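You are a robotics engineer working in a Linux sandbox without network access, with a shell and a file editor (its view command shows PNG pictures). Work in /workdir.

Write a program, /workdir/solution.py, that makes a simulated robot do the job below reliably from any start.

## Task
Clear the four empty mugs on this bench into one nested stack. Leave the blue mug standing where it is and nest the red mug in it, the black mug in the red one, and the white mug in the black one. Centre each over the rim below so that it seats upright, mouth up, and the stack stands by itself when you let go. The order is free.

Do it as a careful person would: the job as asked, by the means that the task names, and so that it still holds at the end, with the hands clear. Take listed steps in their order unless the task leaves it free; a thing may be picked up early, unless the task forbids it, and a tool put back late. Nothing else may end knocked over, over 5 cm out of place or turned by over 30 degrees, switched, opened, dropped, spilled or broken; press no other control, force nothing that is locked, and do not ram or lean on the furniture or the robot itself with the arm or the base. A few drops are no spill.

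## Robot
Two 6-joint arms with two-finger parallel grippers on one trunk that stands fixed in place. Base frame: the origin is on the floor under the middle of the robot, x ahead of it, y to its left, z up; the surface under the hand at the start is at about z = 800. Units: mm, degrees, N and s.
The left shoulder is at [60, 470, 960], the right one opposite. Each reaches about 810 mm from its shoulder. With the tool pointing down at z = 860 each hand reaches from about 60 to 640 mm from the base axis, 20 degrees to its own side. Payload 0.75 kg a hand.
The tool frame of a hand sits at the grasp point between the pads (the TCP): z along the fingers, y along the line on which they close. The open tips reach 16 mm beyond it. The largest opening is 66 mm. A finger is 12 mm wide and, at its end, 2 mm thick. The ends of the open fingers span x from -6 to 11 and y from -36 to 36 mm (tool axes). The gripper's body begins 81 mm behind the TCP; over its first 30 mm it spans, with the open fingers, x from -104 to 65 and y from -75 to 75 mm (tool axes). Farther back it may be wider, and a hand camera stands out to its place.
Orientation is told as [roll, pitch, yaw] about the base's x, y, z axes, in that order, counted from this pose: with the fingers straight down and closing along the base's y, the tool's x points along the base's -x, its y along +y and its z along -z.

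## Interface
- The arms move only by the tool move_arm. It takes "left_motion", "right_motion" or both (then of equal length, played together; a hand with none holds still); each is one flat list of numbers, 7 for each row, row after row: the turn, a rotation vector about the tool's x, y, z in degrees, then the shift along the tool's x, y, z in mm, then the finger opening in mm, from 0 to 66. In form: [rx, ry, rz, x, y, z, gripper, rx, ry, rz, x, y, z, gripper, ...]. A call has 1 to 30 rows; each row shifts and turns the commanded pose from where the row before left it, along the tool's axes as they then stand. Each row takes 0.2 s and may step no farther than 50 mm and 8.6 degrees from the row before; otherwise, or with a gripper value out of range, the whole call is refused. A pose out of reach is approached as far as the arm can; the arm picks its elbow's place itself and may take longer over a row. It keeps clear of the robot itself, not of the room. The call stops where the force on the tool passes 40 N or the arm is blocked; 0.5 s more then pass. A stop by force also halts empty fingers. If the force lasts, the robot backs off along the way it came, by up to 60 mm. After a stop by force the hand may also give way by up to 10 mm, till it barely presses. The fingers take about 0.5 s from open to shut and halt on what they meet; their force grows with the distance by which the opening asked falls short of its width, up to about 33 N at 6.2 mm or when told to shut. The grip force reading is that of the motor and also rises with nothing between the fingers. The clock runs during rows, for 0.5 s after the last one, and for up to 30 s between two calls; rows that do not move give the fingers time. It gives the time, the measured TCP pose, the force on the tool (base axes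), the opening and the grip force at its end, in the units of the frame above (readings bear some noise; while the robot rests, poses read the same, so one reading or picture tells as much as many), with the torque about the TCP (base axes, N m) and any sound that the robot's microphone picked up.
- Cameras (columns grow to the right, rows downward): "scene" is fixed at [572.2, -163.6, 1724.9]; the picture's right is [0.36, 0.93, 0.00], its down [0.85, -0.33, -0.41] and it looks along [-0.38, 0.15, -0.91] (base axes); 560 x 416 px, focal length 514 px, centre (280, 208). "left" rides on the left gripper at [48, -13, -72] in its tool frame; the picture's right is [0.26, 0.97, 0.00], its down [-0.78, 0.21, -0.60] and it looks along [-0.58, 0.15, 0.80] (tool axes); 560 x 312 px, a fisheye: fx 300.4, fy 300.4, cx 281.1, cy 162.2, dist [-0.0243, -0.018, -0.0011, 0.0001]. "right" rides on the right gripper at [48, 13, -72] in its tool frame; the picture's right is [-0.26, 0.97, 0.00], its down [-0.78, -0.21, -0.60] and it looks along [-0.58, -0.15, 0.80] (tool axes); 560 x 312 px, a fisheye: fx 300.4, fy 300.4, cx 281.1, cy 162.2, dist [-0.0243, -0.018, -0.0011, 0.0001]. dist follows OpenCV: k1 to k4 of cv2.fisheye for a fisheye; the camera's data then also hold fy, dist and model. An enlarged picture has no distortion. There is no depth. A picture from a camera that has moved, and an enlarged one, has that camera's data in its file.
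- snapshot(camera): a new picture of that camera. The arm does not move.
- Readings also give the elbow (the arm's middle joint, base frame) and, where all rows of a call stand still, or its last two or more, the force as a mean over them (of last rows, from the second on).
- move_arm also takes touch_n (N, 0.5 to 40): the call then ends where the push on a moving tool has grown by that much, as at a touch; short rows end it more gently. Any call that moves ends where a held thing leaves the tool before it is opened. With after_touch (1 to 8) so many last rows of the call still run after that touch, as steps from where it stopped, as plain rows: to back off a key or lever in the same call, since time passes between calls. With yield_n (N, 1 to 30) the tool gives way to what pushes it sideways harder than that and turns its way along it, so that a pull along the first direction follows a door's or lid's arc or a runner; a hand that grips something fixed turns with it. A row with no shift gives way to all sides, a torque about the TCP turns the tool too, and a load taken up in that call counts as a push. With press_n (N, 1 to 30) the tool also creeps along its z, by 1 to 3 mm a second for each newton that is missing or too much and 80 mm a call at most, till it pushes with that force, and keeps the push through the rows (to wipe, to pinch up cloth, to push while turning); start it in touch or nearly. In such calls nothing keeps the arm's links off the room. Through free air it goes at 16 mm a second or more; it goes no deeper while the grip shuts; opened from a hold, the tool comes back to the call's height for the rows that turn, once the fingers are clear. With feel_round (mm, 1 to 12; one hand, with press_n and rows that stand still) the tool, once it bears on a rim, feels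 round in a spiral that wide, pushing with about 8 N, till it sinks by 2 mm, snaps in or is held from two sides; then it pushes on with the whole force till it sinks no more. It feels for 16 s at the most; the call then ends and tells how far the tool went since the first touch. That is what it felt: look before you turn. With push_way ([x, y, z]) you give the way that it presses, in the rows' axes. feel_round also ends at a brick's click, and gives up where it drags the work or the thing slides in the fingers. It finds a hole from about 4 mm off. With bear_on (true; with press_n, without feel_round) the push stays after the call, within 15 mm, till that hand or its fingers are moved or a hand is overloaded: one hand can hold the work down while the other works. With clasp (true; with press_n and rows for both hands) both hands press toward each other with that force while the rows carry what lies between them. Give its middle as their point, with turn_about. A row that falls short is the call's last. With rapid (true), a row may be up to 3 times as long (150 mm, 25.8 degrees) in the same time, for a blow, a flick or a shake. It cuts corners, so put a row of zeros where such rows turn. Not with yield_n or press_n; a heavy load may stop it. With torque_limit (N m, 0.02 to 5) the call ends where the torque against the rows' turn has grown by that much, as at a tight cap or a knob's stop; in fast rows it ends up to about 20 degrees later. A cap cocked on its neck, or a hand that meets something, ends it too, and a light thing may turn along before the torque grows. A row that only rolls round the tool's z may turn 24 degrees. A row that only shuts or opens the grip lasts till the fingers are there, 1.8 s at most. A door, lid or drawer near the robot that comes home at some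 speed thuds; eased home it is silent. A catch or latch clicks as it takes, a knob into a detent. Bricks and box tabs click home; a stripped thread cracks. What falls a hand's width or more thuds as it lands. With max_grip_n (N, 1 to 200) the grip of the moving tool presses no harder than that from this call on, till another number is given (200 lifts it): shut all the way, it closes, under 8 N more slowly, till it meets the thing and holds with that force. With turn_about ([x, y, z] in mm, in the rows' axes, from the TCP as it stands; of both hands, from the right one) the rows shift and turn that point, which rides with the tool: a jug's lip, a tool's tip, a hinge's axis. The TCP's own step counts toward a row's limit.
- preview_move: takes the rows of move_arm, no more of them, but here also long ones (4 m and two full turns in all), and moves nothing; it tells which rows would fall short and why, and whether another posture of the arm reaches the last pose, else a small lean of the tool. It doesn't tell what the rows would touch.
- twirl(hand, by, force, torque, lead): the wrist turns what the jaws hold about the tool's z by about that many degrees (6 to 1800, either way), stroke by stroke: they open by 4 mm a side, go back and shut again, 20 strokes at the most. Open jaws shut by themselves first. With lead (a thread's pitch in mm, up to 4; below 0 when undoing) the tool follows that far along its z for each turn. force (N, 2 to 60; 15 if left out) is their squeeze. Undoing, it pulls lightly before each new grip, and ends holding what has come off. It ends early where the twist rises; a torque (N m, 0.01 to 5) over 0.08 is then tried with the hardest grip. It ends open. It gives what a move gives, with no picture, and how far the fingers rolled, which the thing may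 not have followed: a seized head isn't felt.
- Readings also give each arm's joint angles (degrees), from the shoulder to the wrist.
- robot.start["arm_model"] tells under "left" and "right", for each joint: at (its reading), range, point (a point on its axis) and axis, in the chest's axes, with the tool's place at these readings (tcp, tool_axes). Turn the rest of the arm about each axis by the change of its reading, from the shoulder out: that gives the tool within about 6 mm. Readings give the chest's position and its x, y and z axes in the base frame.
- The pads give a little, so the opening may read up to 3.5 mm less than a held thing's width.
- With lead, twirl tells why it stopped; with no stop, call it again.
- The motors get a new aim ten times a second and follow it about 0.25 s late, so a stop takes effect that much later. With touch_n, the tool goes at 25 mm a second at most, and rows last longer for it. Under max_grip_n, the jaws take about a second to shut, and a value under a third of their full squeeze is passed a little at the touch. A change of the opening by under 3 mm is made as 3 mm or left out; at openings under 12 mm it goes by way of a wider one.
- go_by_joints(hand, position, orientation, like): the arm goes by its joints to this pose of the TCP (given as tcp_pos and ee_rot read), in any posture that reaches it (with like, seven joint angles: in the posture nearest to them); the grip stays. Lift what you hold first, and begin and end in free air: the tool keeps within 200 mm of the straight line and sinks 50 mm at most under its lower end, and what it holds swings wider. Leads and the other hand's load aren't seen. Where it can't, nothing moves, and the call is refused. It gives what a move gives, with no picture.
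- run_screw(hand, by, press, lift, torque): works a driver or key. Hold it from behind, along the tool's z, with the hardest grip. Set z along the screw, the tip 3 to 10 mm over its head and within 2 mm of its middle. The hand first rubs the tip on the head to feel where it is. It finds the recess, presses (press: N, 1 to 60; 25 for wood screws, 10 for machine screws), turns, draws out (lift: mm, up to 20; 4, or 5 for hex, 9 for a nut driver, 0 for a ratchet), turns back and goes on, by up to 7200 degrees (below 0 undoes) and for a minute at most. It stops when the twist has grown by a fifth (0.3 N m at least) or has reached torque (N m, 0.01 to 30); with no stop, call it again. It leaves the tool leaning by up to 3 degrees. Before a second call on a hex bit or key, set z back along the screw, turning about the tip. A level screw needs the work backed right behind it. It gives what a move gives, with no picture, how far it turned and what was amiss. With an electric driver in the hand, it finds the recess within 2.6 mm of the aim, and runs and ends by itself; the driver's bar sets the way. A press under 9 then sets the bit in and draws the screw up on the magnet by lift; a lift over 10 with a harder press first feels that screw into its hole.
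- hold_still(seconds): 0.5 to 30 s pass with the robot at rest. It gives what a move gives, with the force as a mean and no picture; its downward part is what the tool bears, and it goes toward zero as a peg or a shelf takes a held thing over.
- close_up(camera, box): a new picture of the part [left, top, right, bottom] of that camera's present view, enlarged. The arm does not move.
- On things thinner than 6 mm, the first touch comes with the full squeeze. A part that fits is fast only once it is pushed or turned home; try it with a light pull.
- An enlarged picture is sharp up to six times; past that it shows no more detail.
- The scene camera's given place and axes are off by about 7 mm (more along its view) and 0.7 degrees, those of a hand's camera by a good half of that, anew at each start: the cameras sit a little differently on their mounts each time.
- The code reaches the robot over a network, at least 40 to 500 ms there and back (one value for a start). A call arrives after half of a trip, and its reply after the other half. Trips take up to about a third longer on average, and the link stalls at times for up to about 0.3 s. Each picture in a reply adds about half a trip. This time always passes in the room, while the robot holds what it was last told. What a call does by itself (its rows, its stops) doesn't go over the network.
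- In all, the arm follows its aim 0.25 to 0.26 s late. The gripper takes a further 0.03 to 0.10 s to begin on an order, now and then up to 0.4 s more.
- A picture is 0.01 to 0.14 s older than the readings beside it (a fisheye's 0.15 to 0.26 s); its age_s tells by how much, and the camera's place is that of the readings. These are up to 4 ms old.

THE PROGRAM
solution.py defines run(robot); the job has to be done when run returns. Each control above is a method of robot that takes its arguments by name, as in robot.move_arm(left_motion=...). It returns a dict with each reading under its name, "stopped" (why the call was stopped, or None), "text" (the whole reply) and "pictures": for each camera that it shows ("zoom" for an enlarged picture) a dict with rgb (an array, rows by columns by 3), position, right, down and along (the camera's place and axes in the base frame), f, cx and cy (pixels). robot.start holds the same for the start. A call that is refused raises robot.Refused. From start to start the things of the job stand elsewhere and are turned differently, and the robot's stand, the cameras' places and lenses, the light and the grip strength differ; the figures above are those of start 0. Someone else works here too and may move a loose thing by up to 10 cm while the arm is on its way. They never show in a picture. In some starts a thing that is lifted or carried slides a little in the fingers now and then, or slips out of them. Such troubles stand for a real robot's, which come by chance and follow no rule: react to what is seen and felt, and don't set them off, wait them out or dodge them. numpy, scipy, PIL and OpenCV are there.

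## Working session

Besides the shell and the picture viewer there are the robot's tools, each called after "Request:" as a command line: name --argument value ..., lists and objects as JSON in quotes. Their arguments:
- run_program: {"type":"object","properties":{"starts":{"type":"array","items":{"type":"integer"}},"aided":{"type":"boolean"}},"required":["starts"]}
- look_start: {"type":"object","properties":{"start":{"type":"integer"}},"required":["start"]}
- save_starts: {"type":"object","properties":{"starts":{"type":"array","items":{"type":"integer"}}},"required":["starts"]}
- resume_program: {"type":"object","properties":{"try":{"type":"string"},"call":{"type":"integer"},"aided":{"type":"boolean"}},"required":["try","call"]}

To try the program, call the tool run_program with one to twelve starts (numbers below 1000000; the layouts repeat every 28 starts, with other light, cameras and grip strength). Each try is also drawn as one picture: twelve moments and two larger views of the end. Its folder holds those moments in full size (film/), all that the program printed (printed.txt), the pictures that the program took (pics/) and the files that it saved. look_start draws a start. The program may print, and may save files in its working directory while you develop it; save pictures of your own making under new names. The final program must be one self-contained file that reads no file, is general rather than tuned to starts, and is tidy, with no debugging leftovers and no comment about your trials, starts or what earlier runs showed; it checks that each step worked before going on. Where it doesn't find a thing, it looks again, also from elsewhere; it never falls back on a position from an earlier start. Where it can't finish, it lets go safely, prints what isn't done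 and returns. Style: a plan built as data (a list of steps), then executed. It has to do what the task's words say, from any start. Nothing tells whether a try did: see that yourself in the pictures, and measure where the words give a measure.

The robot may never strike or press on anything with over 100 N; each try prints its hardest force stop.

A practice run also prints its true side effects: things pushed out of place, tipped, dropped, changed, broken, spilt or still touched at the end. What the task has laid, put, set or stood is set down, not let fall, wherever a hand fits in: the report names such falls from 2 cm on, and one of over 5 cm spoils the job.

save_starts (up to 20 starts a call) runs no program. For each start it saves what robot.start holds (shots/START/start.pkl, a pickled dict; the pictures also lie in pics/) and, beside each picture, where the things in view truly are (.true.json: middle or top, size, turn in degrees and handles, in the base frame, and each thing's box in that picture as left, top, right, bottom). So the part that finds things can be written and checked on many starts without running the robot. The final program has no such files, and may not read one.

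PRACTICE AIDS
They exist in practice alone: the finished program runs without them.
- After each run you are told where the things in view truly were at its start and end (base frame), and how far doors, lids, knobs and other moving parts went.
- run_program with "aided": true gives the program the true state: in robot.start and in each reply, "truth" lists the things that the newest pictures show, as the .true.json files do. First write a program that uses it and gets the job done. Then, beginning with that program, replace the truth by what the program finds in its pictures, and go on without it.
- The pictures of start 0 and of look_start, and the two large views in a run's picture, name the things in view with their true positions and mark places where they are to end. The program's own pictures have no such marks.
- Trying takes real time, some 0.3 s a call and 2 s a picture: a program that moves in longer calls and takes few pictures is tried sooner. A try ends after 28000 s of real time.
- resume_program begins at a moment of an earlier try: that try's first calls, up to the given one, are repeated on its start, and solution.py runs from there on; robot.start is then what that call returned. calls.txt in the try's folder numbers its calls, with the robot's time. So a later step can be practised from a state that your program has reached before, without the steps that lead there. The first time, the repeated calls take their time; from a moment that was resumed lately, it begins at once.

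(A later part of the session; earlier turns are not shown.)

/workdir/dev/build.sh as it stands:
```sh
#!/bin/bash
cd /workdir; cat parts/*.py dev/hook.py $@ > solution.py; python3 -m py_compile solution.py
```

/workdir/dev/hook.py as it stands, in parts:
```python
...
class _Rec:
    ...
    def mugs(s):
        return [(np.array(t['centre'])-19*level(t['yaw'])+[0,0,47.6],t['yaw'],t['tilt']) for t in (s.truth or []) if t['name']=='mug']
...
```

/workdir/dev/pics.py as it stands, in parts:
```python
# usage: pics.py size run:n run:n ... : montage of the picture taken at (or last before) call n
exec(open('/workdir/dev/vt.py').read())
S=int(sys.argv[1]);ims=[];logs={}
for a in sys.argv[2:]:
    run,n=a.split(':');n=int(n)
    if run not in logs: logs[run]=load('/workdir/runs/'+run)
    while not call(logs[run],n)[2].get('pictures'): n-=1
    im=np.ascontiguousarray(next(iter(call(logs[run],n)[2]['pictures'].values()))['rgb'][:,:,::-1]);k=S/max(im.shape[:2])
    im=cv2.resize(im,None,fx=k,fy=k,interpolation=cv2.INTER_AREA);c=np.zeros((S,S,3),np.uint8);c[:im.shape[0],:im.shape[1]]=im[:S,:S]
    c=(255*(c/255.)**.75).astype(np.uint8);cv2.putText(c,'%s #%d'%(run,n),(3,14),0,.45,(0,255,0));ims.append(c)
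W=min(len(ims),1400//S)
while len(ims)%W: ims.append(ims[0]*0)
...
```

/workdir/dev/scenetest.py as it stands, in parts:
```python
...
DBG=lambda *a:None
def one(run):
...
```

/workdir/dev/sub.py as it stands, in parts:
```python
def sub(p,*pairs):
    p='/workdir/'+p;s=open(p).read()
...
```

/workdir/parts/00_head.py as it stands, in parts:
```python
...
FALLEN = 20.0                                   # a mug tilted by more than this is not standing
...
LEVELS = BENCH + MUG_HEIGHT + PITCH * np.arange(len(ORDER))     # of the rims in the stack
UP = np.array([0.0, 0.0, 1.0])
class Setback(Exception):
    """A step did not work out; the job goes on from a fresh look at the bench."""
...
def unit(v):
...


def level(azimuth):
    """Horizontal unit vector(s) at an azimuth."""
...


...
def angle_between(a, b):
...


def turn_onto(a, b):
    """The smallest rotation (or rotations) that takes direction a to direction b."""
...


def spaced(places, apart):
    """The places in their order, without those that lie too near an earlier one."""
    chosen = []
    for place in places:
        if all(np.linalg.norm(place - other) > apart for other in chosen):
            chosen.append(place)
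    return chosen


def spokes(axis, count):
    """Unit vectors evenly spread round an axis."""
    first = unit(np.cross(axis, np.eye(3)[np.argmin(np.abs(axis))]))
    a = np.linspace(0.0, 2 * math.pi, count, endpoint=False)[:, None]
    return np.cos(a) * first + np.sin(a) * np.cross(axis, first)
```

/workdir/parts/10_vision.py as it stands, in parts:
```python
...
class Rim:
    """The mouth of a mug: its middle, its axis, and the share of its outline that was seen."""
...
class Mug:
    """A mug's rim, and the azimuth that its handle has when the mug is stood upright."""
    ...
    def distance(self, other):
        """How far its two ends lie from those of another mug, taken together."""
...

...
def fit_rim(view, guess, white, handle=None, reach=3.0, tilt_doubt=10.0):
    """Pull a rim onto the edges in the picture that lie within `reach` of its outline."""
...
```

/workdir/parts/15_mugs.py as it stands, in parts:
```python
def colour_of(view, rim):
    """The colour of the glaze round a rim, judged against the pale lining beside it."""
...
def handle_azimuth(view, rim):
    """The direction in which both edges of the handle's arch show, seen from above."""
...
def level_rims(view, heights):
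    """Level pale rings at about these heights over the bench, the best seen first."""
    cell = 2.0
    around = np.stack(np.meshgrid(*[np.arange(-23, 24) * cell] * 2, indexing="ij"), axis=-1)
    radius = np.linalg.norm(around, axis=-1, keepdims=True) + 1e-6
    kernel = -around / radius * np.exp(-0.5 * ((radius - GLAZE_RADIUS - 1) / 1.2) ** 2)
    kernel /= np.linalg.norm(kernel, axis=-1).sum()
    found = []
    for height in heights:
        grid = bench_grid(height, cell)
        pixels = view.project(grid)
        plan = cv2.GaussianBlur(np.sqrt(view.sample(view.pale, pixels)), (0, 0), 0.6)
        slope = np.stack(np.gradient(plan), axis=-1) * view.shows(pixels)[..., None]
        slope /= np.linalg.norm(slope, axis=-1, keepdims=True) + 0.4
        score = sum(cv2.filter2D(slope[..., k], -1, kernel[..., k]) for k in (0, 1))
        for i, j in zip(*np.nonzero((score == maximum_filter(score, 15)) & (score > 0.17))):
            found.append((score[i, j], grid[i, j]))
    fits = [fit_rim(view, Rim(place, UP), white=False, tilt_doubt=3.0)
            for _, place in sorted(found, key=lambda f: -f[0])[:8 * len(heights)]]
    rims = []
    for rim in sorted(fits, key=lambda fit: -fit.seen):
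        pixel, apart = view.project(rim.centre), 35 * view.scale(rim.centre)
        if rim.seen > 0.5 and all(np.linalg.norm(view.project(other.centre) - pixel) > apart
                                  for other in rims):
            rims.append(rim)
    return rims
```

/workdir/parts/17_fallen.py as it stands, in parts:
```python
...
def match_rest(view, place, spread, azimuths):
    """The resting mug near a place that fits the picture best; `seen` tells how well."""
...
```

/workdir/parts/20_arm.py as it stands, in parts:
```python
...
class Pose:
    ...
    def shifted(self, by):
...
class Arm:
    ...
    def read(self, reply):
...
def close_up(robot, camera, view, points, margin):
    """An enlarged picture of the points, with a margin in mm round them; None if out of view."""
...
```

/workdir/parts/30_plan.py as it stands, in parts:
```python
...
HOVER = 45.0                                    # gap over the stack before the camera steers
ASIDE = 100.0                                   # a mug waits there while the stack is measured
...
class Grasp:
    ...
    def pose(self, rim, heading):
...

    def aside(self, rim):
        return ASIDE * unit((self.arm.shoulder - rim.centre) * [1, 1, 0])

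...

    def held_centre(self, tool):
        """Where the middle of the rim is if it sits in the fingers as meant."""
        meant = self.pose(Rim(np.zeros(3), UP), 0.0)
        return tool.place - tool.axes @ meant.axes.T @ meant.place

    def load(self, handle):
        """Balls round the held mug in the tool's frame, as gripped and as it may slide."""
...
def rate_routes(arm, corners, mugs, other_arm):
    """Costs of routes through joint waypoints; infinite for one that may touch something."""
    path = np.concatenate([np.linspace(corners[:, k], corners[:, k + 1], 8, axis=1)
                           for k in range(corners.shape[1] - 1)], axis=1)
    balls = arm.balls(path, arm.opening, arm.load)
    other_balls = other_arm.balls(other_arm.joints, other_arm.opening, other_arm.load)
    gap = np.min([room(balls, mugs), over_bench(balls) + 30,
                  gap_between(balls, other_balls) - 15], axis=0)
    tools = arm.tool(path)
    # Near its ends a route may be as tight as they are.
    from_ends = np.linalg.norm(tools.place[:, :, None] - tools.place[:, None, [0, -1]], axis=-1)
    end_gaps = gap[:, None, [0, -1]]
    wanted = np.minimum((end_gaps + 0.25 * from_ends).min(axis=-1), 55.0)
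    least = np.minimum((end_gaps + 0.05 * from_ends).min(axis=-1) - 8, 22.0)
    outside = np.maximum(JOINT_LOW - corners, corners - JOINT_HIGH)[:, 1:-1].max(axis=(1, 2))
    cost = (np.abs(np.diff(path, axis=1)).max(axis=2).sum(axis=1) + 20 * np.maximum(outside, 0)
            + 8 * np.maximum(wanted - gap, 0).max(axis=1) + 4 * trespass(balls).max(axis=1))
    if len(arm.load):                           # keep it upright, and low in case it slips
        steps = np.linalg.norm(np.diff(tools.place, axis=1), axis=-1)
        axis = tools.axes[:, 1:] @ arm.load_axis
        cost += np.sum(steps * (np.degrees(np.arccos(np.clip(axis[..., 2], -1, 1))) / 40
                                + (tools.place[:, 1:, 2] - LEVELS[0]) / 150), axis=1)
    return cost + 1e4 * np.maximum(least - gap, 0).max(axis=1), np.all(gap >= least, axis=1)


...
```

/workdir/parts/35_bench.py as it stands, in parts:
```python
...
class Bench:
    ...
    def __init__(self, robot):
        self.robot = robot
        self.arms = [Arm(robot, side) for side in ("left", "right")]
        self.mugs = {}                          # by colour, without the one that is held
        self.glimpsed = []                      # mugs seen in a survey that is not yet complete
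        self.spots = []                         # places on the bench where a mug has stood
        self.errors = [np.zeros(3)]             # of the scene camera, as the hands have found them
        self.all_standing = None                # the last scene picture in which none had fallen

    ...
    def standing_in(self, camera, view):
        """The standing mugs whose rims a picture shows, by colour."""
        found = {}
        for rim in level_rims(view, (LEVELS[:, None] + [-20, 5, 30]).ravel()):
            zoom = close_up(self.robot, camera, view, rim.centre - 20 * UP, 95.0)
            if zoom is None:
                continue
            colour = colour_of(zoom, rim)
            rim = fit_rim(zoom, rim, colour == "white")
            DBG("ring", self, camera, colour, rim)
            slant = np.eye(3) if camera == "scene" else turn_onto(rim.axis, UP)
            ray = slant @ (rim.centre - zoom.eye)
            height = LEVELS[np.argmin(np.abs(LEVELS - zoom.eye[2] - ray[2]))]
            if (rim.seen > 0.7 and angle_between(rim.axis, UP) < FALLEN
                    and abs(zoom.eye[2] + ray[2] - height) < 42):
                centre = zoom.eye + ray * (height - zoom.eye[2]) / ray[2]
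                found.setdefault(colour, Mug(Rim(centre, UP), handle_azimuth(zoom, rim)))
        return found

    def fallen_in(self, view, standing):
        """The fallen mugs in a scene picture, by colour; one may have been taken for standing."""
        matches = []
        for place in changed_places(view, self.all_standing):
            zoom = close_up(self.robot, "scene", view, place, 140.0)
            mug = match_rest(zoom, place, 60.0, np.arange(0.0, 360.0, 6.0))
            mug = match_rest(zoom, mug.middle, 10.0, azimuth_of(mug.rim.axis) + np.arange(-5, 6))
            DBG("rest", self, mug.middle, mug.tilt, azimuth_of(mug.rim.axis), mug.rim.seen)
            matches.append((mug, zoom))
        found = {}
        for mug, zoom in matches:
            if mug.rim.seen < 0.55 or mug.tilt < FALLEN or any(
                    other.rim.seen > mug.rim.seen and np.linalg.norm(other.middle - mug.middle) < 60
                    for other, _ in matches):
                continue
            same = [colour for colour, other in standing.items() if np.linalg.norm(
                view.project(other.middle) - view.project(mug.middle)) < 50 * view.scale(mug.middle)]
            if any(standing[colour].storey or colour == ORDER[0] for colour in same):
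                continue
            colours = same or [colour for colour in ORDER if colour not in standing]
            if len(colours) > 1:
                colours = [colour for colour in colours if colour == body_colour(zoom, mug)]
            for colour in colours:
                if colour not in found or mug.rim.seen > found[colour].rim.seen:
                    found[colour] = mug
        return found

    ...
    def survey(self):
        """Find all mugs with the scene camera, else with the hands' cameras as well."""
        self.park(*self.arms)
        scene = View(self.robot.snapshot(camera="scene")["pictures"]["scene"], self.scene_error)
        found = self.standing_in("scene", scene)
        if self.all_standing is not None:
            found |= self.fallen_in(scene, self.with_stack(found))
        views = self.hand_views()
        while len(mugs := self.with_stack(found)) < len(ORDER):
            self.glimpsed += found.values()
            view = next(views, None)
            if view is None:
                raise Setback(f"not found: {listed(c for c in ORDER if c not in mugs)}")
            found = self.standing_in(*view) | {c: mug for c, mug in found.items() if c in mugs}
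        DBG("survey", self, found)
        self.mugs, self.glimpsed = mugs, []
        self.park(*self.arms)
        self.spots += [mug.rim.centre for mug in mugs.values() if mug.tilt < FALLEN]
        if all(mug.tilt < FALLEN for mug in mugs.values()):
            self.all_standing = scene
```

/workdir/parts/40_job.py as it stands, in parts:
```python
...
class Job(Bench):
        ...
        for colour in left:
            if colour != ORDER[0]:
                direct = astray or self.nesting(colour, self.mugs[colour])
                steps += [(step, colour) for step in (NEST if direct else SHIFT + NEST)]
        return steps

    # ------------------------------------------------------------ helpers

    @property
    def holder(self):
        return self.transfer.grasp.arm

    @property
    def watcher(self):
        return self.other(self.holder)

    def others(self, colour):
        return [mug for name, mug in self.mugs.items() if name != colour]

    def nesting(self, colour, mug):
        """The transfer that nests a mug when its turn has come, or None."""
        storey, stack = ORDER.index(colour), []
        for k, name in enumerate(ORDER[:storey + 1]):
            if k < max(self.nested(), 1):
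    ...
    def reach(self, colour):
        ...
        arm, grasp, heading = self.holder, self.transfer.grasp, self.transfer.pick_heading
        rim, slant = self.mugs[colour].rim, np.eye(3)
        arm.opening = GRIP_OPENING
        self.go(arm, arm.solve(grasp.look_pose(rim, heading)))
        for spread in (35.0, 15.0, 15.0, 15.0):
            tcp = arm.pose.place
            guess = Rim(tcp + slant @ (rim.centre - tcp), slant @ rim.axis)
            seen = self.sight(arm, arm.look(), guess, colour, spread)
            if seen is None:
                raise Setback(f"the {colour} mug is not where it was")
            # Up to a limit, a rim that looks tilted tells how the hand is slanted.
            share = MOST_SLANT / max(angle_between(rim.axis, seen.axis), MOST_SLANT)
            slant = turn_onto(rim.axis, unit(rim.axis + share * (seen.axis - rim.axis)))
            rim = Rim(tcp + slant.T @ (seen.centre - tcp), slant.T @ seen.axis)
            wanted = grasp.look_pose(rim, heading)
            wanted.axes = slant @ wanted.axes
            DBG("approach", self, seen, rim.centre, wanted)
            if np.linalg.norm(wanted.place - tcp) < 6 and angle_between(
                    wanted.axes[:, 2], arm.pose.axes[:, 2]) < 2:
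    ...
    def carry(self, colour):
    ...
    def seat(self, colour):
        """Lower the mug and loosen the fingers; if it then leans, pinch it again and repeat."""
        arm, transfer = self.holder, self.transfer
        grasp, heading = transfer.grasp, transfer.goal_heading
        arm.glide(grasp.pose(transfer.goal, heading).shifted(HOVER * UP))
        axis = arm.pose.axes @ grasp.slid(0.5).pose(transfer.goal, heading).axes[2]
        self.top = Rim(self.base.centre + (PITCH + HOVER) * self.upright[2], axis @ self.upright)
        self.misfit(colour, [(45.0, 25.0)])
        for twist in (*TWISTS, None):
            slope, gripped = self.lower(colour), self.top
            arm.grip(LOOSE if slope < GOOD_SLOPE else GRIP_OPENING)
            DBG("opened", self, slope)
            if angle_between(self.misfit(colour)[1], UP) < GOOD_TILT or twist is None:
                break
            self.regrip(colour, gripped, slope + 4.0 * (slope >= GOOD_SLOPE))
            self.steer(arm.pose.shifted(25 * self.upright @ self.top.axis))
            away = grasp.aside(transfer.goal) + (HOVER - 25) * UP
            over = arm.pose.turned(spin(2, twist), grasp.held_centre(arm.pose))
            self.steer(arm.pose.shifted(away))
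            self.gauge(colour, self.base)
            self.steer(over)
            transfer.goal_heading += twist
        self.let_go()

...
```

View /tmp/m.png

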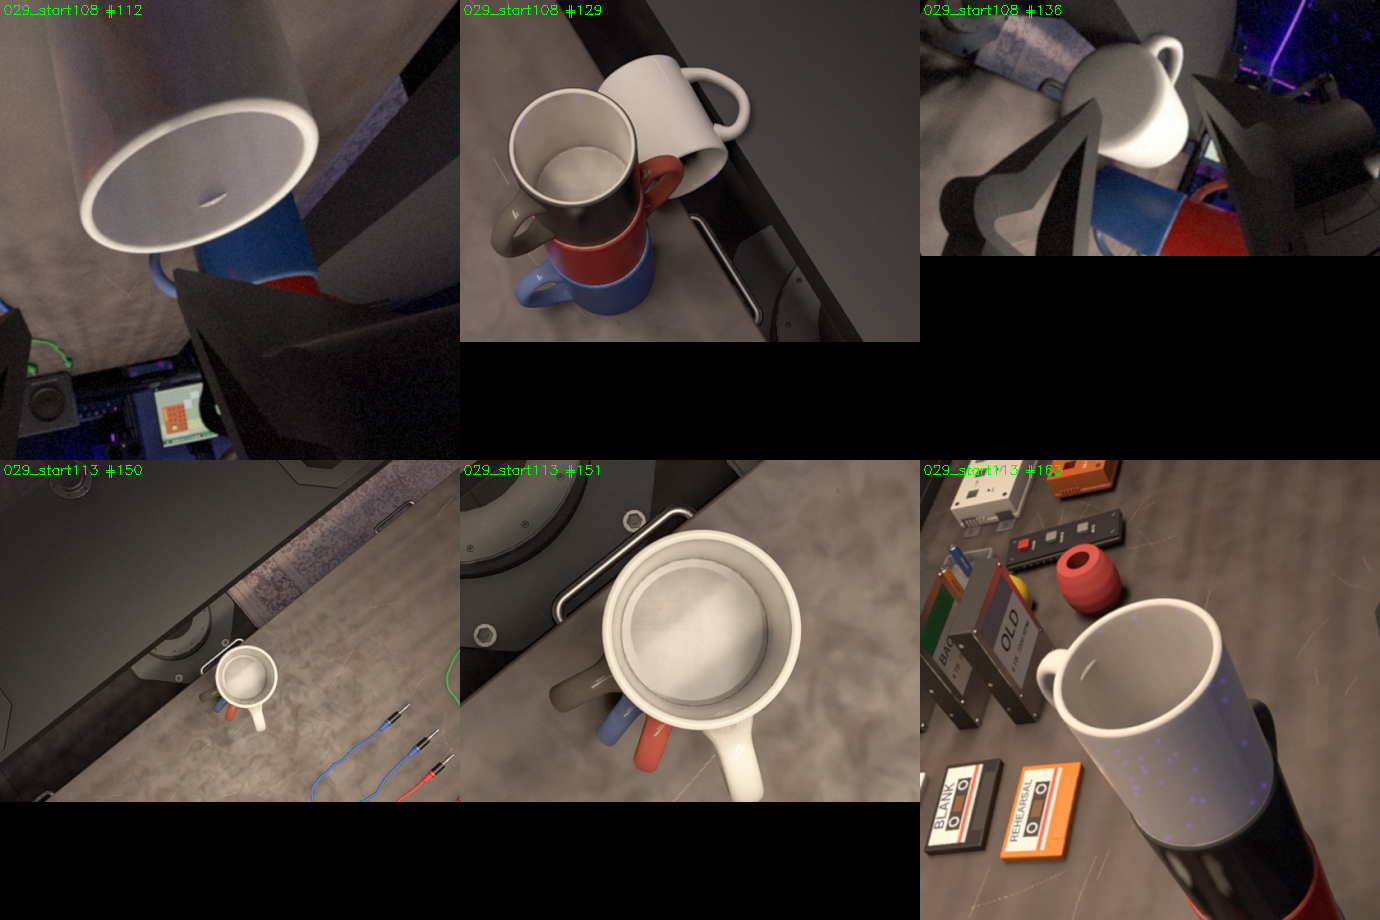

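```bash
cd /workdir; cat > /tmp/e.py <<'E'
exec(open('/workdir/dev/sub.py').read())
sub('parts/15_mugs.py',
(("    rims = []\n    for rim in sorted(fits",None),'''    fits = sorted((rim for rim in fits if rim.seen > 0.5), key=lambda rim: -rim.seen)
    return spaced(fits, 60.0, key=lambda rim: rim.centre * [1.7, 1.7, 1.0])


'''))
sub('parts/00_head.py',
(("def spaced(","def spokes"),'''def spaced(things, apart, key=lambda place: place):
    """The things in their order, without those that lie too near an earlier one."""
    chosen = []
    for thing in things:
        if all(np.linalg.norm(key(thing) - key(other)) > apart for other in chosen):
            chosen.append(thing)
    return chosen


'''))
sub('parts/35_bench.py',
(('        found = {}\n        for rim in level_rims','    def fallen_in'),'''        sighted = []
        for rim in level_rims(view, (LEVELS[:, None] + [-20, 5, 30]).ravel()):
            zoom = close_up(self.robot, camera, view, rim.centre - 20 * UP, 95.0)
            if zoom is None:
                continue
            colour = colour_of(zoom, rim)
            rim = fit_rim(zoom, rim, colour == "white")
            DBG("ring", self, camera, colour, rim)
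            slant = np.eye(3) if camera == "scene" else turn_onto(rim.axis, UP)
            ray = slant @ (rim.centre - zoom.eye)
            height = LEVELS[np.argmin(np.abs(LEVELS - zoom.eye[2] - ray[2]))]
            if (rim.seen > 0.7 and angle_between(rim.axis, UP) < FALLEN
                    and abs(zoom.eye[2] + ray[2] - height) < 42):
                centre = zoom.eye + ray * (height - zoom.eye[2]) / ray[2]
                sighted.append((colour, Mug(Rim(centre, UP, rim.seen), handle_azimuth(zoom, rim))))
        # Of two rings on one line of sight, the poorer is a mug's floor or a covered rim.
        sighted = spaced(sorted(sighted, key=lambda pair: -pair[1].rim.seen), 0.05,
                         key=lambda pair: unit(pair[1].rim.centre - view.eye))
        return dict(reversed(sighted))

'''),
("""            mug = match_rest(zoom, place, 60.0, np.arange(0.0, 360.0, 6.0))
""","""            azimuths = [azimuth for azimuth in np.arange(0.0, 360.0, 6.0) if not any(
                np.linalg.norm(wrong.middle - place) < 130 and wrong.rim.axis @ level(azimuth) > 0.5
                for wrong in self.misread[-1:])]
            mug = match_rest(zoom, place, 60.0, azimuths)
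"""),
("        self.spots = []     ","        self.misread = []                       # fallen mugs whose mouth was not where it seemed\n        self.spots = []     "),
("""            found = self.standing_in(*view) | {c: mug for c, mug in found.items() if c in mugs}
""","""            found = {colour: mug for colour, mug in found.items() if colour in mugs}
            for colour, mug in self.standing_in(*view).items():
                known = found.setdefault(colour, mug)
                if known.distance(mug) > 120 and known.rim.seen < mug.rim.seen:
                    found[colour] = mug
"""))
sub('parts/40_job.py',
("""            if seen is None:
                raise Setback(f"the {colour} mug is not where it was")""","""            if seen is None:
                self.misread += [self.mugs[colour]] * (self.mugs[colour].tilt > FALLEN)
                raise Setback(f"the {colour} mug is not where it was")"""),
("grasp.aside(transfer.goal)","grasp.aside"))
sub('parts/30_plan.py',
(("    def aside(self, rim):","    def held_centre"),'''    @property
    def aside(self):
        return np.array([0.0, math.copysign(ASIDE, self.arm.shoulder[1]), 0.0])

    def wait_pose(self, rim, heading):
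        return self.pose(rim, heading).shifted(HOVER * UP + self.aside)

'''),
(("    if len(arm.load):                           # keep it upright","    return cost + 1e4"),'''    if len(arm.load):                           # keep it upright, low and off the bench's edge
        steps = np.linalg.norm(np.diff(tools.place, axis=1), axis=-1)
        tilt = np.degrees(np.arccos(np.clip((tools.axes @ arm.load_axis)[..., 2], -1, 1)))
        x, _, z = np.moveaxis(tools.carry(arm.load[:1, :3])[:, :, 0], -1, 0)
        nearer = np.maximum(np.minimum(x[:, :1], x[:, -1:]) - x, 0)
        cost += np.sum(steps * (tilt / 40 + (z - LEVELS[0]) / 150 + nearer / 40)[:, 1:], axis=1)
'''))
E
python /tmp/e.py; sh dev/build.sh; export OMP_NUM_THREADS=1; time timeout 570 python dev/scenetest.py 028 029
```

```text
70 pics 173 mugs; zooms 307 time 1.4
real	1m9.856s
user	2m4.926s
sys	0m2.950s
```

```bash
cd /workdir; export OMP_NUM_THREADS=1 OPENBLAS_NUM_THREADS=1; time timeout 575 python dev/plantest.py up 0 28 | cut -c1-125
```

```text
0  | l35+1 c7 f85/68 | r25-1 c7 f79/86 | r35-1 c7 f117/76 gap[32 75] 23s
1  | l15+1 c6 f96/69 | l35-1 c7 f77/77 | r45-1 c10 f120/65 gap[32 77] 19s
2  | l15+1 c6 f118/72 | r35-1 c10 f57/66 | SHIFT[500 -40] r25-1 c3 f103/65 | l45+1 c14 f50/71 gap[24 78] 22s
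3  | l35+1 c7 f97/70 | l45+1 c9 f65/67 | r35-1 c8 f112/74 gap[35 85] 24s
4  | l15+1 c5 f113/93 | l35+1 c8 f67/96 | SHIFT[ 360 -100] r15-1 c1 f100/98 | l45-1 c10 f54/88 gap[32 78] 27s
5  | l15+1 c6 f96/74 | l35+1 c8 f60/81 | r45-1 c9 f95/69 gap[32 77] 23s
6  | r25-1 c7 f72/103 | r25-1 c7 f70/92 | r35-1 c7 f118/85 gap[32 84] 14s
7  | l15+1 c6 f129/82 | l25+1 c7 f76/78 | SHIFT[460   0] r45-1 c5 f91/74 | l45+1 c11 f58/80 gap[23 78] 20s
8  | l35+1 c8 f123/70 | l45+1 c8 f107/68 | r45-1 c8 f114/75 gap[19 85] 16s
9  | l35+1 c7 f100/76 | r25-1 c6 f77/91 | r35-1 c7 f121/81 gap[32 85] 25s
10  | l15+1 c6 f107/103 | l25+1 c6 f73/94 | SHIFT[400  20] r25-1 c3 f94/72 | l35+1 c8 f67/88 gap[32 78] 23s
11  | l35+1 c7 f105/67 | l45-1 c9 f89/65 | r45+1 c9 f107/66 gap[35 80] 13s
12  | l25+1 c7 f95/66 | r25-1 c7 f70/86 | r45+1 c8 f119/87 gap[32 61] 19s
13  | l25+1 c6 f93/76 | l35+1 c7 f72/73 | r45-1 c8 f121/81 gap[32 59] 23s
14  | l25+1 c6 f112/71 | r15-1 c6 f73/81 | r35-1 c7 f111/81 gap[32 76] 23s
15  | l25+1 c6 f84/69 | r35-1 c11 f60/74 | r45+1 c9 f108/66 gap[32 80] 18s
16  | SHIFT[340  80] l15-1 c2 f101/98 | r25+1 c7 f64/96 | r35-1 c9 f59/94 | r35-1 c8 f127/76 gap[22 54] 15s
17  | l35+1 c7 f96/69 | l45+1 c8 f87/65 | r35+1 c8 f113/82 gap[35 65] 17s
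18  | l35+1 c7 f110/75 | l45+1 c8 f76/72 | r45-1 c8 f105/77 gap[35 85] 23s
19  | l25+1 c6 f115/76 | l35+1 c8 f69/72 | r45+1 c8 f97/79 gap[32 79] 22s
20  | l35+1 c7 f100/74 | r15-1 c6 f79/78 | r35-1 c7 f107/78 gap[32 78] 23s
21  | l35+1 c7 f98/69 | l45+1 c9 f67/67 | r45-1 c8 f107/78 gap[34 35] 15s
22  | l25+1 c6 f96/74 | r25-1 c7 f82/80 | r45-1 c8 f107/82 gap[32 79] 20s
23  | l25+1 c6 f127/76 | r25-1 c7 f65/75 | r45-1 c8 f97/77 gap[32 79] 22s
24  | l25+1 c6 f113/69 | l45-1 c8 f96/77 | r45-1 c8 f101/82 gap[32 80] 17s
25  | l25+1 c6 f106/70 | l45+1 c9 f63/78 | r45-1 c8 f103/74 gap[32 57] 17s
26  | r15+1 c6 f70/101 | r25-1 c7 f70/96 | r35-1 c7 f116/86 gap[32 83] 21s
27  | l15+1 c6 f133/86 | r45-1 c8 f77/74 | SHIFT[ 360 -140] r15+1 c1 f113/103 | l45-1 c11 f52/82 gap[27 79] 19s
real	4m53.703s
user	8m31.084s
sys	1m2.787s
```

Request:
run_program --starts '[108,113,114,115,116,117,118,119]' --aided true

```text
start 108: the program ran to its end; ended at 293 s after 186 calls; force stops 0; side effects: none; picture: runs/030_start108/film.png
truly, at the start (base frame, mm): mug middle [332.0, 285.0, 847.0], turned 103.0 degrees; mug middle [338.0, -50.0, 847.0], turned 0.0 degrees; mug middle [420.0, 71.0, 847.0], turned 9.0 degrees; mug middle [390.0, -188.0, 847.0], turned 120.0 degrees; blue second plug middle [552.0, 158.0, 807.0], turned 0.0 degrees; rehearsal cassette middle [557.0, -200.0, 805.0], turned -89.0 degrees; blue patch lead middle [590.0, 13.0, 804.0]; session bench purple drawer middle [406.0, -30.0, 678.0], slid to 0.0 (shut 0.0, open 340.0); blue first plug middle [627.0, 168.0, 807.0], turned 0.0 degrees; microphone lead middle [589.0, 381.0, 805.0]
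truly, at the end (base frame, mm): mug middle [302.0, -52.0, 939.0], turned -176.0 degrees; mug middle [338.0, -50.0, 847.0], turned 0.0 degrees; mug middle [337.0, -47.0, 1030.0], turned 17.0 degrees; mug middle [329.0, -36.0, 1122.0], turned 59.0 degrees; red foam windscreen middle [552.0, -475.0, 835.0]
truly, parts that move: session bench purple drawer slides from 0 (shut) to 340 (open) mm: 0 at the start, 0 to 0 on the way, 0 at the end; session bench black drawer slides from 0 (shut) to 340 (open) mm: 0 at the start, 0 to 0 on the way, 0 at the end; lead tester power switch turns from 0 (shut) to 50 (open) degrees: -0 at the start, -0 to -0 on the way, -0 at the end; television remote mute button slides from 0 (shut) to 3 (open) mm: -0 at the start, -0 to -0 on the way, -0 at the end
Setback: the left arm was stopped (stopped in row 5 (left hand): the held thing left the tool; the commanded pose is now the measured one).
The four mugs stand in one stack.

start 113: the program ran to its end; ended at 278 s after 169 calls; force stops 0; side effects: none; picture: runs/030_start113/film.png
truly, at the start (base frame, mm): mug middle [375.0, 177.0, 847.0], turned -125.0 degrees; mug middle [352.0, -11.0, 847.0], turned -79.0 degrees; mug middle [506.0, 57.0, 847.0], turned -89.0 degrees; mug middle [374.0, -148.0, 847.0], turned 10.0 degrees; blue second plug middle [602.0, 208.0, 807.0], turned 0.0 degrees; rehearsal cassette middle [607.0, -150.0, 805.0], turned -89.0 degrees; blue patch lead middle [640.0, 63.0, 804.0]; session bench purple drawer middle [456.0, 20.0, 678.0], slid to 0.0 (shut 0.0, open 340.0)
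truly, at the end (base frame, mm): mug middle [359.0, -9.0, 938.0], turned -56.0 degrees; mug middle [352.0, -11.0, 847.0], turned -79.0 degrees; mug middle [353.0, -17.0, 1030.0], turned -87.0 degrees; mug middle [362.0, 16.0, 1121.0], turned 59.0 degrees
truly, parts that move: session bench purple drawer slides from 0 (shut) to 340 (open) mm: 0 at the start, 0 to 0 on the way, 0 at the end; session bench black drawer slides from 0 (shut) to 340 (open) mm: 0 at the start, 0 to 0 on the way, 0 at the end; lead tester test button slides from 0 (shut) to 3 (open) mm: -0 at the start, -0 to -0 on the way, -0 at the end; session bench grey drawer slides from 0 (shut) to 340 (open) mm: 0 at the start, 0 to 0 on the way, 0 at the end
The four mugs stand in one stack.

start 114: the program ran to its end; ended at 572 s after 372 calls; force stops 1, the hardest at 40 N; side effects: mug2 tipped; picture: runs/030_start114/film.png
truly, at the start (base frame, mm): mug middle [359.0, 204.0, 847.0], turned -30.0 degrees; mug middle [379.0, 30.0, 847.0], turned 17.0 degrees; mug middle [523.0, 24.0, 847.0], turned 92.0 degrees; mug middle [453.0, -200.0, 847.0], turned 26.0 degrees; blue second plug middle [602.0, 208.0, 807.0], turned 0.0 degrees; blue patch lead middle [640.0, 63.0, 804.0]
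truly, at the end (base frame, mm): mug middle [361.0, 7.0, 939.0], turned -92.0 degrees; mug middle [379.0, 30.0, 847.0], turned 17.0 degrees; mug middle [359.0, 44.0, 1030.0], turned 93.0 degrees; mug middle [452.0, 113.0, 831.0], turned 156.0 degrees
truly, parts that move: session bench purple drawer slides from 0 (shut) to 340 (open) mm: 0 at the start, 0 to 0 on the way, 0 at the end; session bench black drawer slides from 0 (shut) to 340 (open) mm: 0 at the start, 0 to 0 on the way, 0 at the end; lead tester power switch turns from 0 (shut) to 50 (open) degrees: -0 at the start, -0 to -0 on the way, -0 at the end; session bench grey drawer slides from 0 (shut) to 340 (open) mm: 0 at the start, 0 to 0 on the way, 0 at the end; television remote mute button slides from 0 (shut) to 3 (open) mm: -0 at the start, -0 to -0 on the way, -0 at the end; lead tester test button slides from 0 (shut) to 3 (open) mm: -0 at the start, -0 to -0 on the way, -0 at the end
Setback: the left arm was stopped (stopped in row 11 (left hand): the held thing left the tool; the commanded pose is now the measured one).
Setback: the white mug is not where it was.
Setback: there is no room to turn the white mug.
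Setback: there is no room to turn the white mug.
Setback: there is no room to turn the white mug.
Setback: there is no room to turn the white mug.
Setback: there is no room to turn the white mug.
Setback: there is no room to turn the white mug.
Setback: there is no room to turn the white mug.
Setback: there is no room to turn the white mug.
Setback: there is no room to turn the white mug.
Setback: there is no room to turn the white mug.
Setback: there is no room to turn the white mug.
Not done, or not seen to be: the white mug in the stack.

start 115: the program ran to its end; ended at 1575 s after 1171 calls; force stops 0; side effects: mug2 is still touched; picture: runs/030_start115/film.png
truly, at the start (base frame, mm): mug middle [333.0, 103.0, 847.0], turned -163.0 degrees; mug middle [312.0, -75.0, 847.0], turned -177.0 degrees; mug middle [491.0, -49.0, 847.0], turned -77.0 degrees; mug middle [301.0, -258.0, 847.0], turned -23.0 degrees; rehearsal cassette middle [557.0, -200.0, 805.0], turned -89.0 degrees; blue second plug middle [552.0, 158.0, 807.0], turned 0.0 degrees; old drive middle [607.0, -360.0, 873.0], turned -90.0 degrees; blue patch lead middle [590.0, 13.0, 804.0]; blank cassette middle [647.0, -210.0, 805.0], turned -86.0 degrees; session bench purple drawer middle [406.0, -30.0, 678.0], slid to 0.0 (shut 0.0, open 340.0)
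truly, at the end (base frame, mm): mug middle [329.0, -92.0, 938.0], turned -94.0 degrees; mug middle [312.0, -75.0, 847.0], turned -177.0 degrees; mug middle [341.0, -91.0, 1030.0], turned -55.0 degrees; mug middle [228.0, -194.0, 848.0], turned 15.0 degrees; green preamp end plug middle [537.0, 552.0, 810.0], turned 0.0 degrees; red foam windscreen middle [552.0, -475.0, 835.0]
truly, parts that move: session bench purple drawer slides from 0 (shut) to 340 (open) mm: 0 at the start, 0 to 0 on the way, 0 at the end; lead tester test button slides from 0 (shut) to 3 (open) mm: -0 at the start, -0 to -0 on the way, -0 at the end; session bench grey drawer slides from 0 (shut) to 340 (open) mm: 0 at the start, 0 to 0 on the way, 0 at the end; television remote mute button slides from 0 (shut) to 3 (open) mm: -0 at the start, -0 to -0 on the way, -0 at the end; cassette record key slides from 0 (shut) to 3 (open) mm: -0 at the start, -0 to -0 on the way, -0 at the end; cassette play key slides from 0 (shut) to 3 (open) mm: -0 at the start, -0 to -0 on the way, -0 at the end; lead tester power switch turns from 0 (shut) to 50 (open) degrees: -0 at the start, -0 to -0 on the way, -0 at the end
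Setback: the right arm was stopped (stopped in row 7 (right hand): the held thing left the tool; the commanded pose is now the measured one).
Setback: the white mug has not stayed where it was put.
Setback: the white mug has not stayed where it was put.
Setback: the white mug is not where it was.
Setback: not found: the white mug.
Setback: not found: the white mug.
Setback: not found: the white mug.
Setback: not found: the white mug.
Setback: not found: the white mug.
Setback: not found: the white mug.
Setback: not found: the white mug.
Setback: not found: the white mug.
Setback: not found: the white mug.
Setback: not found: the white mug.
Not done, or not seen to be: the white mug in the stack.

start 116: the program ran to its end; ended at 418 s after 233 calls; force stops 0; side effects: none; picture: runs/030_start116/film.png
truly, at the start (base frame, mm): mug middle [305.0, 267.0, 847.0], turned 90.0 degrees; mug middle [324.0, 69.0, 847.0], turned -16.0 degrees; mug middle [469.0, 55.0, 847.0], turned 69.0 degrees; mug middle [379.0, -178.0, 847.0], turned 105.0 degrees; blue second plug middle [552.0, 208.0, 807.0], turned 0.0 degrees; blue first plug middle [627.0, 218.0, 807.0], turned 0.0 degrees; blue patch lead middle [590.0, 63.0, 804.0]; rehearsal cassette middle [557.0, -150.0, 805.0], turned -89.0 degrees; microphone lead middle [589.0, 431.0, 805.0]; red second plug middle [682.0, 208.0, 807.0], turned 0.0 degrees; session bench purple drawer middle [406.0, 20.0, 678.0], slid to 0.0 (shut 0.0, open 340.0)
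truly, at the end (base frame, mm): mug middle [289.0, 72.0, 938.0], turned -172.0 degrees; mug middle [324.0, 69.0, 847.0], turned -16.0 degrees; mug middle [319.0, 86.0, 1030.0], turned 37.0 degrees; mug middle [316.0, 64.0, 1122.0], turned -52.0 degrees; red foam windscreen middle [552.0, -425.0, 835.0]; green preamp end plug middle [537.0, 602.0, 810.0], turned 0.0 degrees
truly, parts that move: session bench purple drawer slides from 0 (shut) to 340 (open) mm: 0 at the start, 0 to 0 on the way, 0 at the end; session bench black drawer slides from 0 (shut) to 340 (open) mm: 0 at the start, 0 to 0 on the way, 0 at the end; lead tester test button slides from 0 (shut) to 3 (open) mm: -0 at the start, -0 to -0 on the way, -0 at the end; lead tester power switch turns from 0 (shut) to 50 (open) degrees: -0 at the start, -0 to -0 on the way, -0 at the end; session bench grey drawer slides from 0 (shut) to 340 (open) mm: 0 at the start, 0 to 0 on the way, 0 at the end
The four mugs stand in one stack.

start 117: the program ran to its end; ended at 345 s after 219 calls; force stops 0; side effects: none; picture: runs/030_start117/film.png
truly, at the start (base frame, mm): mug middle [345.0, 146.0, 847.0], turned -144.0 degrees; mug middle [339.0, 4.0, 847.0], turned -11.0 degrees; mug middle [512.0, -29.0, 847.0], turned -81.0 degrees; mug middle [365.0, -180.0, 847.0], turned -54.0 degrees; blue second plug middle [602.0, 108.0, 807.0], turned 0.0 degrees
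truly, at the end (base frame, mm): mug middle [324.0, -11.0, 939.0], turned -81.0 degrees; mug middle [339.0, 4.0, 847.0], turned -11.0 degrees; mug middle [333.0, -10.0, 1030.0], turned -53.0 degrees; mug middle [310.0, -8.0, 1122.0], turned -143.0 degrees
truly, parts that move: session bench purple drawer slides from 0 (shut) to 340 (open) mm: 0 at the start, 0 to 0 on the way, 0 at the end; session bench black drawer slides from 0 (shut) to 340 (open) mm: 0 at the start, 0 to 0 on the way, 0 at the end; lead tester test button slides from 0 (shut) to 3 (open) mm: -0 at the start, -0 to -0 on the way, -0 at the end
The four mugs stand in one stack.

start 118: the program ran to its end; ended at 377 s after 249 calls; force stops 0; side effects: none; picture: runs/030_start118/film.png
truly, at the start (base frame, mm): mug middle [285.0, 95.0, 847.0], turned 127.0 degrees; mug middle [329.0, -134.0, 847.0], turned 130.0 degrees; mug middle [478.0, -48.0, 847.0], turned 121.0 degrees; mug middle [422.0, -362.0, 847.0], turned 60.0 degrees; old drive middle [607.0, -410.0, 873.0], turned -90.0 degrees; rehearsal cassette middle [557.0, -250.0, 805.0], turned -89.0 degrees; backup drive middle [677.0, -410.0, 873.0], turned -90.0 degrees; blank cassette middle [647.0, -260.0, 805.0], turned -86.0 degrees; blue second plug middle [552.0, 108.0, 807.0], turned 0.0 degrees; blue patch lead middle [590.0, -37.0, 804.0]; session drive middle [747.0, -410.0, 873.0], turned -90.0 degrees; egg shaker middle [657.0, -530.0, 828.0], turned 0.0 degrees; demo cassette middle [737.0, -250.0, 805.0], turned -89.0 degrees; blue first plug middle [627.0, 118.0, 807.0], turned 0.0 degrees
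truly, at the end (base frame, mm): mug middle [340.0, -130.0, 939.0], turned 93.0 degrees; mug middle [329.0, -134.0, 847.0], turned 130.0 degrees; mug middle [324.0, -140.0, 1030.0], turned 155.0 degrees; mug middle [357.0, -139.0, 1122.0], turned 25.0 degrees; red foam windscreen middle [552.0, -525.0, 835.0]; green preamp end plug middle [537.0, 502.0, 810.0], turned 0.0 degrees
truly, parts that move: session bench purple drawer slides from 0 (shut) to 340 (open) mm: 0 at the start, 0 to 0 on the way, 0 at the end; lead tester test button slides from 0 (shut) to 3 (open) mm: -0 at the start, -0 to -0 on the way, -0 at the end; lead tester power switch turns from 0 (shut) to 50 (open) degrees: -0 at the start, -0 to -0 on the way, -0 at the end; cassette record key slides from 0 (shut) to 3 (open) mm: -0 at the start, -0 to -0 on the way, -0 at the end; television remote source button slides from 0 (shut) to 3 (open) mm: -0 at the start, -0 to -0 on the way, -0 at the end; session bench grey drawer slides from 0 (shut) to 340 (open) mm: 0 at the start, 0 to 0 on the way, 0 at the end
Setback: the right arm was stopped (stopped in row 6 (right hand): the held thing left the tool; the commanded pose is now the measured one).
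Setback: the right arm was stopped (stopped in row 8 (right hand): the held thing left the tool; the commanded pose is now the measured one).
Setback: the right arm was stopped (stopped in row 7 (right hand): the held thing left the tool; the commanded pose is now the measured one).
The four mugs stand in one stack.

start 119: the program ran to its end; ended at 305 s after 189 calls; force stops 0; side effects: none; picture: runs/030_start119/film.png
truly, at the start (base frame, mm): mug middle [360.0, 303.0, 847.0], turned -42.0 degrees; mug middle [330.0, 65.0, 847.0], turned 153.0 degrees; mug middle [474.0, 67.0, 847.0], turned -74.0 degrees; mug middle [436.0, -154.0, 847.0], turned -91.0 degrees; blue second plug middle [552.0, 208.0, 807.0], turned 0.0 degrees; rehearsal cassette middle [557.0, -150.0, 805.0], turned -89.0 degrees; blue first plug middle [627.0, 218.0, 807.0], turned 0.0 degrees; microphone lead middle [589.0, 431.0, 805.0]; blue patch lead middle [590.0, 63.0, 804.0]; session bench purple drawer middle [406.0, 20.0, 678.0], slid to 0.0 (shut 0.0, open 340.0); red second plug middle [682.0, 208.0, 807.0], turned 0.0 degrees
truly, at the end (base frame, mm): mug middle [335.0, 43.0, 939.0], turned -127.0 degrees; mug middle [330.0, 65.0, 847.0], turned 153.0 degrees; mug middle [360.0, 46.0, 1030.0], turned -34.0 degrees; mug middle [346.0, 36.0, 1121.0], turned -87.0 degrees; red foam windscreen middle [552.0, -425.0, 835.0]
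truly, parts that move: session bench purple drawer slides from 0 (shut) to 340 (open) mm: 0 at the start, 0 to 0 on the way, 0 at the end; session bench black drawer slides from 0 (shut) to 340 (open) mm: 0 at the start, 0 to 0 on the way, 0 at the end; lead tester test button slides from 0 (shut) to 3 (open) mm: -0 at the start, -0 to -0 on the way, -0 at the end; lead tester power switch turns from 0 (shut) to 50 (open) degrees: -0 at the start, -0 to -0 on the way, -0 at the end; cassette record key slides from 0 (shut) to 3 (open) mm: -0 at the start, -0 to -0 on the way, -0 at the end; cassette play key slides from 0 (shut) to 3 (open) mm: -0 at the start, -0 to -0 on the way, -0 at the end; cassette rewind key slides from 0 (shut) to 3 (open) mm: -0 at the start, -0 to -0 on the way, -0 at the end
The four mugs stand in one stack.
```

```bash
cd /workdir; f(){ sed -E 's/ +/ /g; s/\[ /[/g; s/([0-9]\.[0-9]{2})[0-9]+/\1/g; s/SETBACK the .* arm was stopped .stopped in (row [0-9]+).*held thing.*measured one./SLIP \1/'; }; for r in 114 115; do echo == $r; awk '/held thing/{on=1} /choose|lifted/&&!on{l=l"\n"$0;n++} /survey/&&!on{l=""} on{if(l){print l;l=""} print}' runs/030_start$r/dbg.txt | grep -v " ring\| rest\|poised\| down" | f | cut -c1-165 | uniq -f2 | head -$((r==114?11:34)); done
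```

```text
== 114

152 246.3 choose left 45.0 1 -60.0 -40.0 goal [359.1 26.8 1166.5] cost12.7
170 282.5 lifted tcp [550.1 5.8 927. ] w4.6 F[19. -13. -5.]
171 287.8 SLIP row 11 tcp [501.3 140.3 1072.5] w0.0 F[-0. -1. 1.]
187 296.2 survey black [360 28 1076] h264 t0 white [401 178 839] h100 t90 T:(443 161 878 t89)
187 296.2 choose left 35.0 -1 110.0 -130.0 goal [360. 180. 895.] cost4.9
191 330.7 SETBACK the white mug is not where it was tcp [353.1 181. 887.3] w42.1 F[-4. 10. 6.]
208 349.0 survey black [360 28 1076] h264 t0 white [492 154 839] h50 t90 
208 349.0 push left [437.5 242.4 848. ] [414.7 114.1 848. ] 7 
229 394.3 survey black [360 28 1076] h264 t0 white [449 62 839] h-181 t90 T:(469 105 878 t89)
242 394.3 survey black [360 28 1076] h264 t0 white [449 63 839] h-181 t90 
== 115

136 199.2 choose right 35.0 -1 -40.0 50.0 goal [325.3 -78.1 1166.5] cost8.2
146 221.9 lifted tcp [257.6 -284.8 915. ] w6.4 F[2. 1. -15.]
147 226.0 SLIP row 7 tcp [281.8 -293.2 1001.7] w0.0 F[-2. -2. -2.]
162 233.3 survey black [326 -77 1076] h304 t0 white [281 -451 839] h-18 t90 T:(282 -398 878 t89)
162 233.3 choose right -30.0 1 50.0 -90.0 goal [280. -240. 895.] cost4.3
165 255.1 approach seen0.51 skew [4.8 -57.1] centre [294.9 -448.1 843.9] move [14.9 -0.5 6.4] 
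168 257.2 approach seen0.50 skew [5. -57.] centre [295.8 -447.4 844. ] move [-0.9 2.3 -1.2] 
171 263.4 shut tcp [267.8 -439.1 869.4] w6.4 F[7. -3. -3.]
172 266.4 lifted tcp [266.9 -439.9 948.2] w3.6 F[0. -1. -15.]
174 277.9 carried err [0.5 -2.3 -0.3] tcp [317.4 -238.7 914.7] w3.6 F[10. 4. -6.]
175 278.9 step 31.70 tcp [318.3 -236.1 910.3] w3.6 F[2. -1. 3.]
176 279.9 step 27.29 tcp [316.1 -236.7 902.2] w3.6 F[1. -0. 4.]
177 280.8 step 19.20 tcp [317.3 -236.4 895.7] w3.6 F[-0. 2. 6.]
178 281.8 step 12.70 tcp [319.2 -236.3 892.7] w3.6 F[1. -2. 12.]
179 282.8 step 9.70 tcp [320.9 -235.6 891.9] w4.2 F[2. -8. 19.]
191 293.3 survey black [327 -76 1076] h304 t0 white [325 -259 839] h-112 t90 T:(301 -219 878 t89)
191 293.3 SETBACK the white mug has not stayed where it was put 
199 293.3 survey black [327 -76 1076] h304 t0 white [325 -259 839] h-112 t90 
199 293.3 choose right 25.0 1 10.0 130.0 goal [280. -240. 895.] cost4.5
202 318.8 approach seen0.60 skew [38.2 -42.7] centre [340.6 -258. 842. ] move [15.1 -0.7 4.6] 
205 320.7 approach seen0.60 skew [38.2 -42.7] centre [340.4 -257.6 842.7] move [-1.9 1.3 -4.1] 
208 326.9 shut tcp [348.4 -232.1 871.2] w6.2 F[9. 1. -4.]
209 329.9 lifted tcp [349.5 -232.3 953.3] w4.9 F[0. 2. -14.]
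211 340.5 carried err [-0.7 -1.1 -1.7] tcp [248.1 -260.3 913.3] w4.8 F[2. -1. 4.]
212 341.5 step 30.29 tcp [249. -259.4 906.8] w4.8 F[0. -1. 5.]
213 342.5 step 23.79 tcp [247.9 -258.4 899.2] w4.8 F[0. -1. 3.]
214 343.5 step 16.20 tcp [250.5 -259.6 892.9] w4.8 F[1. -0. 4.]
215 344.5 step 9.89 tcp [249.9 -259.7 889.5] w4.8 F[3. -6. 18.]
216 345.5 step 6.5 tcp [249.9 -259.5 888.2] w4.9 F[4. -11. 34.]
236 357.9 survey black [327 -75 1076] h304 t0 white [182 -197 895] h177 t43 T:(210 -197 896 t28)
236 357.9 SETBACK the white mug has not stayed where it was put 
249 357.9 survey black [327 -75 1076] h304 t0 white [181 -197 895] h177 t43 
249 357.9 choose right -30.0 -1 20.0 -20.0 goal [280. -240. 895.] cost3.1
```

```bash
cd /workdir; python dev/pics.py 350 030_start114:190 030_start114:191 030_start115:164 030_start115:165 030_start115:201 030_start115:202 030_start114:182 030_start114:225; grep -c . /dev/null; sed -n '/ 17[2-9] \|^18[0-9] \|^20[0-8] /p' runs/030_start114/dbg.txt | grep " rest" | awk '$NF>0.5' | sed -E 's/ +/ /g; s/([0-9]\.[0-9]{2})[0-9]+/\1/g' | cut -c1-80
```

```text
0
180 296.2 rest [447.2 166.1 839. ] 90.0 165.0 0.88 
182 296.2 rest [446.8 165.7 839. ] 90.0 165.0 0.89 
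183 296.2 rest [445.7 165.1 839. ] 90.0 -10.99 0.74 
184 296.2 rest [446.3 165.8 839. ] 90.0 165.0 0.89 
186 296.2 rest [445.9 165.6 839. ] 90.0 -14.00 0.77 
201 349.0 rest [446. 165. 839.] 90.0 -14.00 0.78 
202 349.0 rest [445.6 164.7 839. ] 90.0 -14.00 0.77 
203 349.0 rest [445.7 165.1 839. ] 90.0 -10.99 0.74 
205 349.0 rest [446.4 165.8 839. ] 90.0 -14.00 0.78 
207 349.0 rest [445.9 165.6 839. ] 90.0 -14.00 0.77 
```

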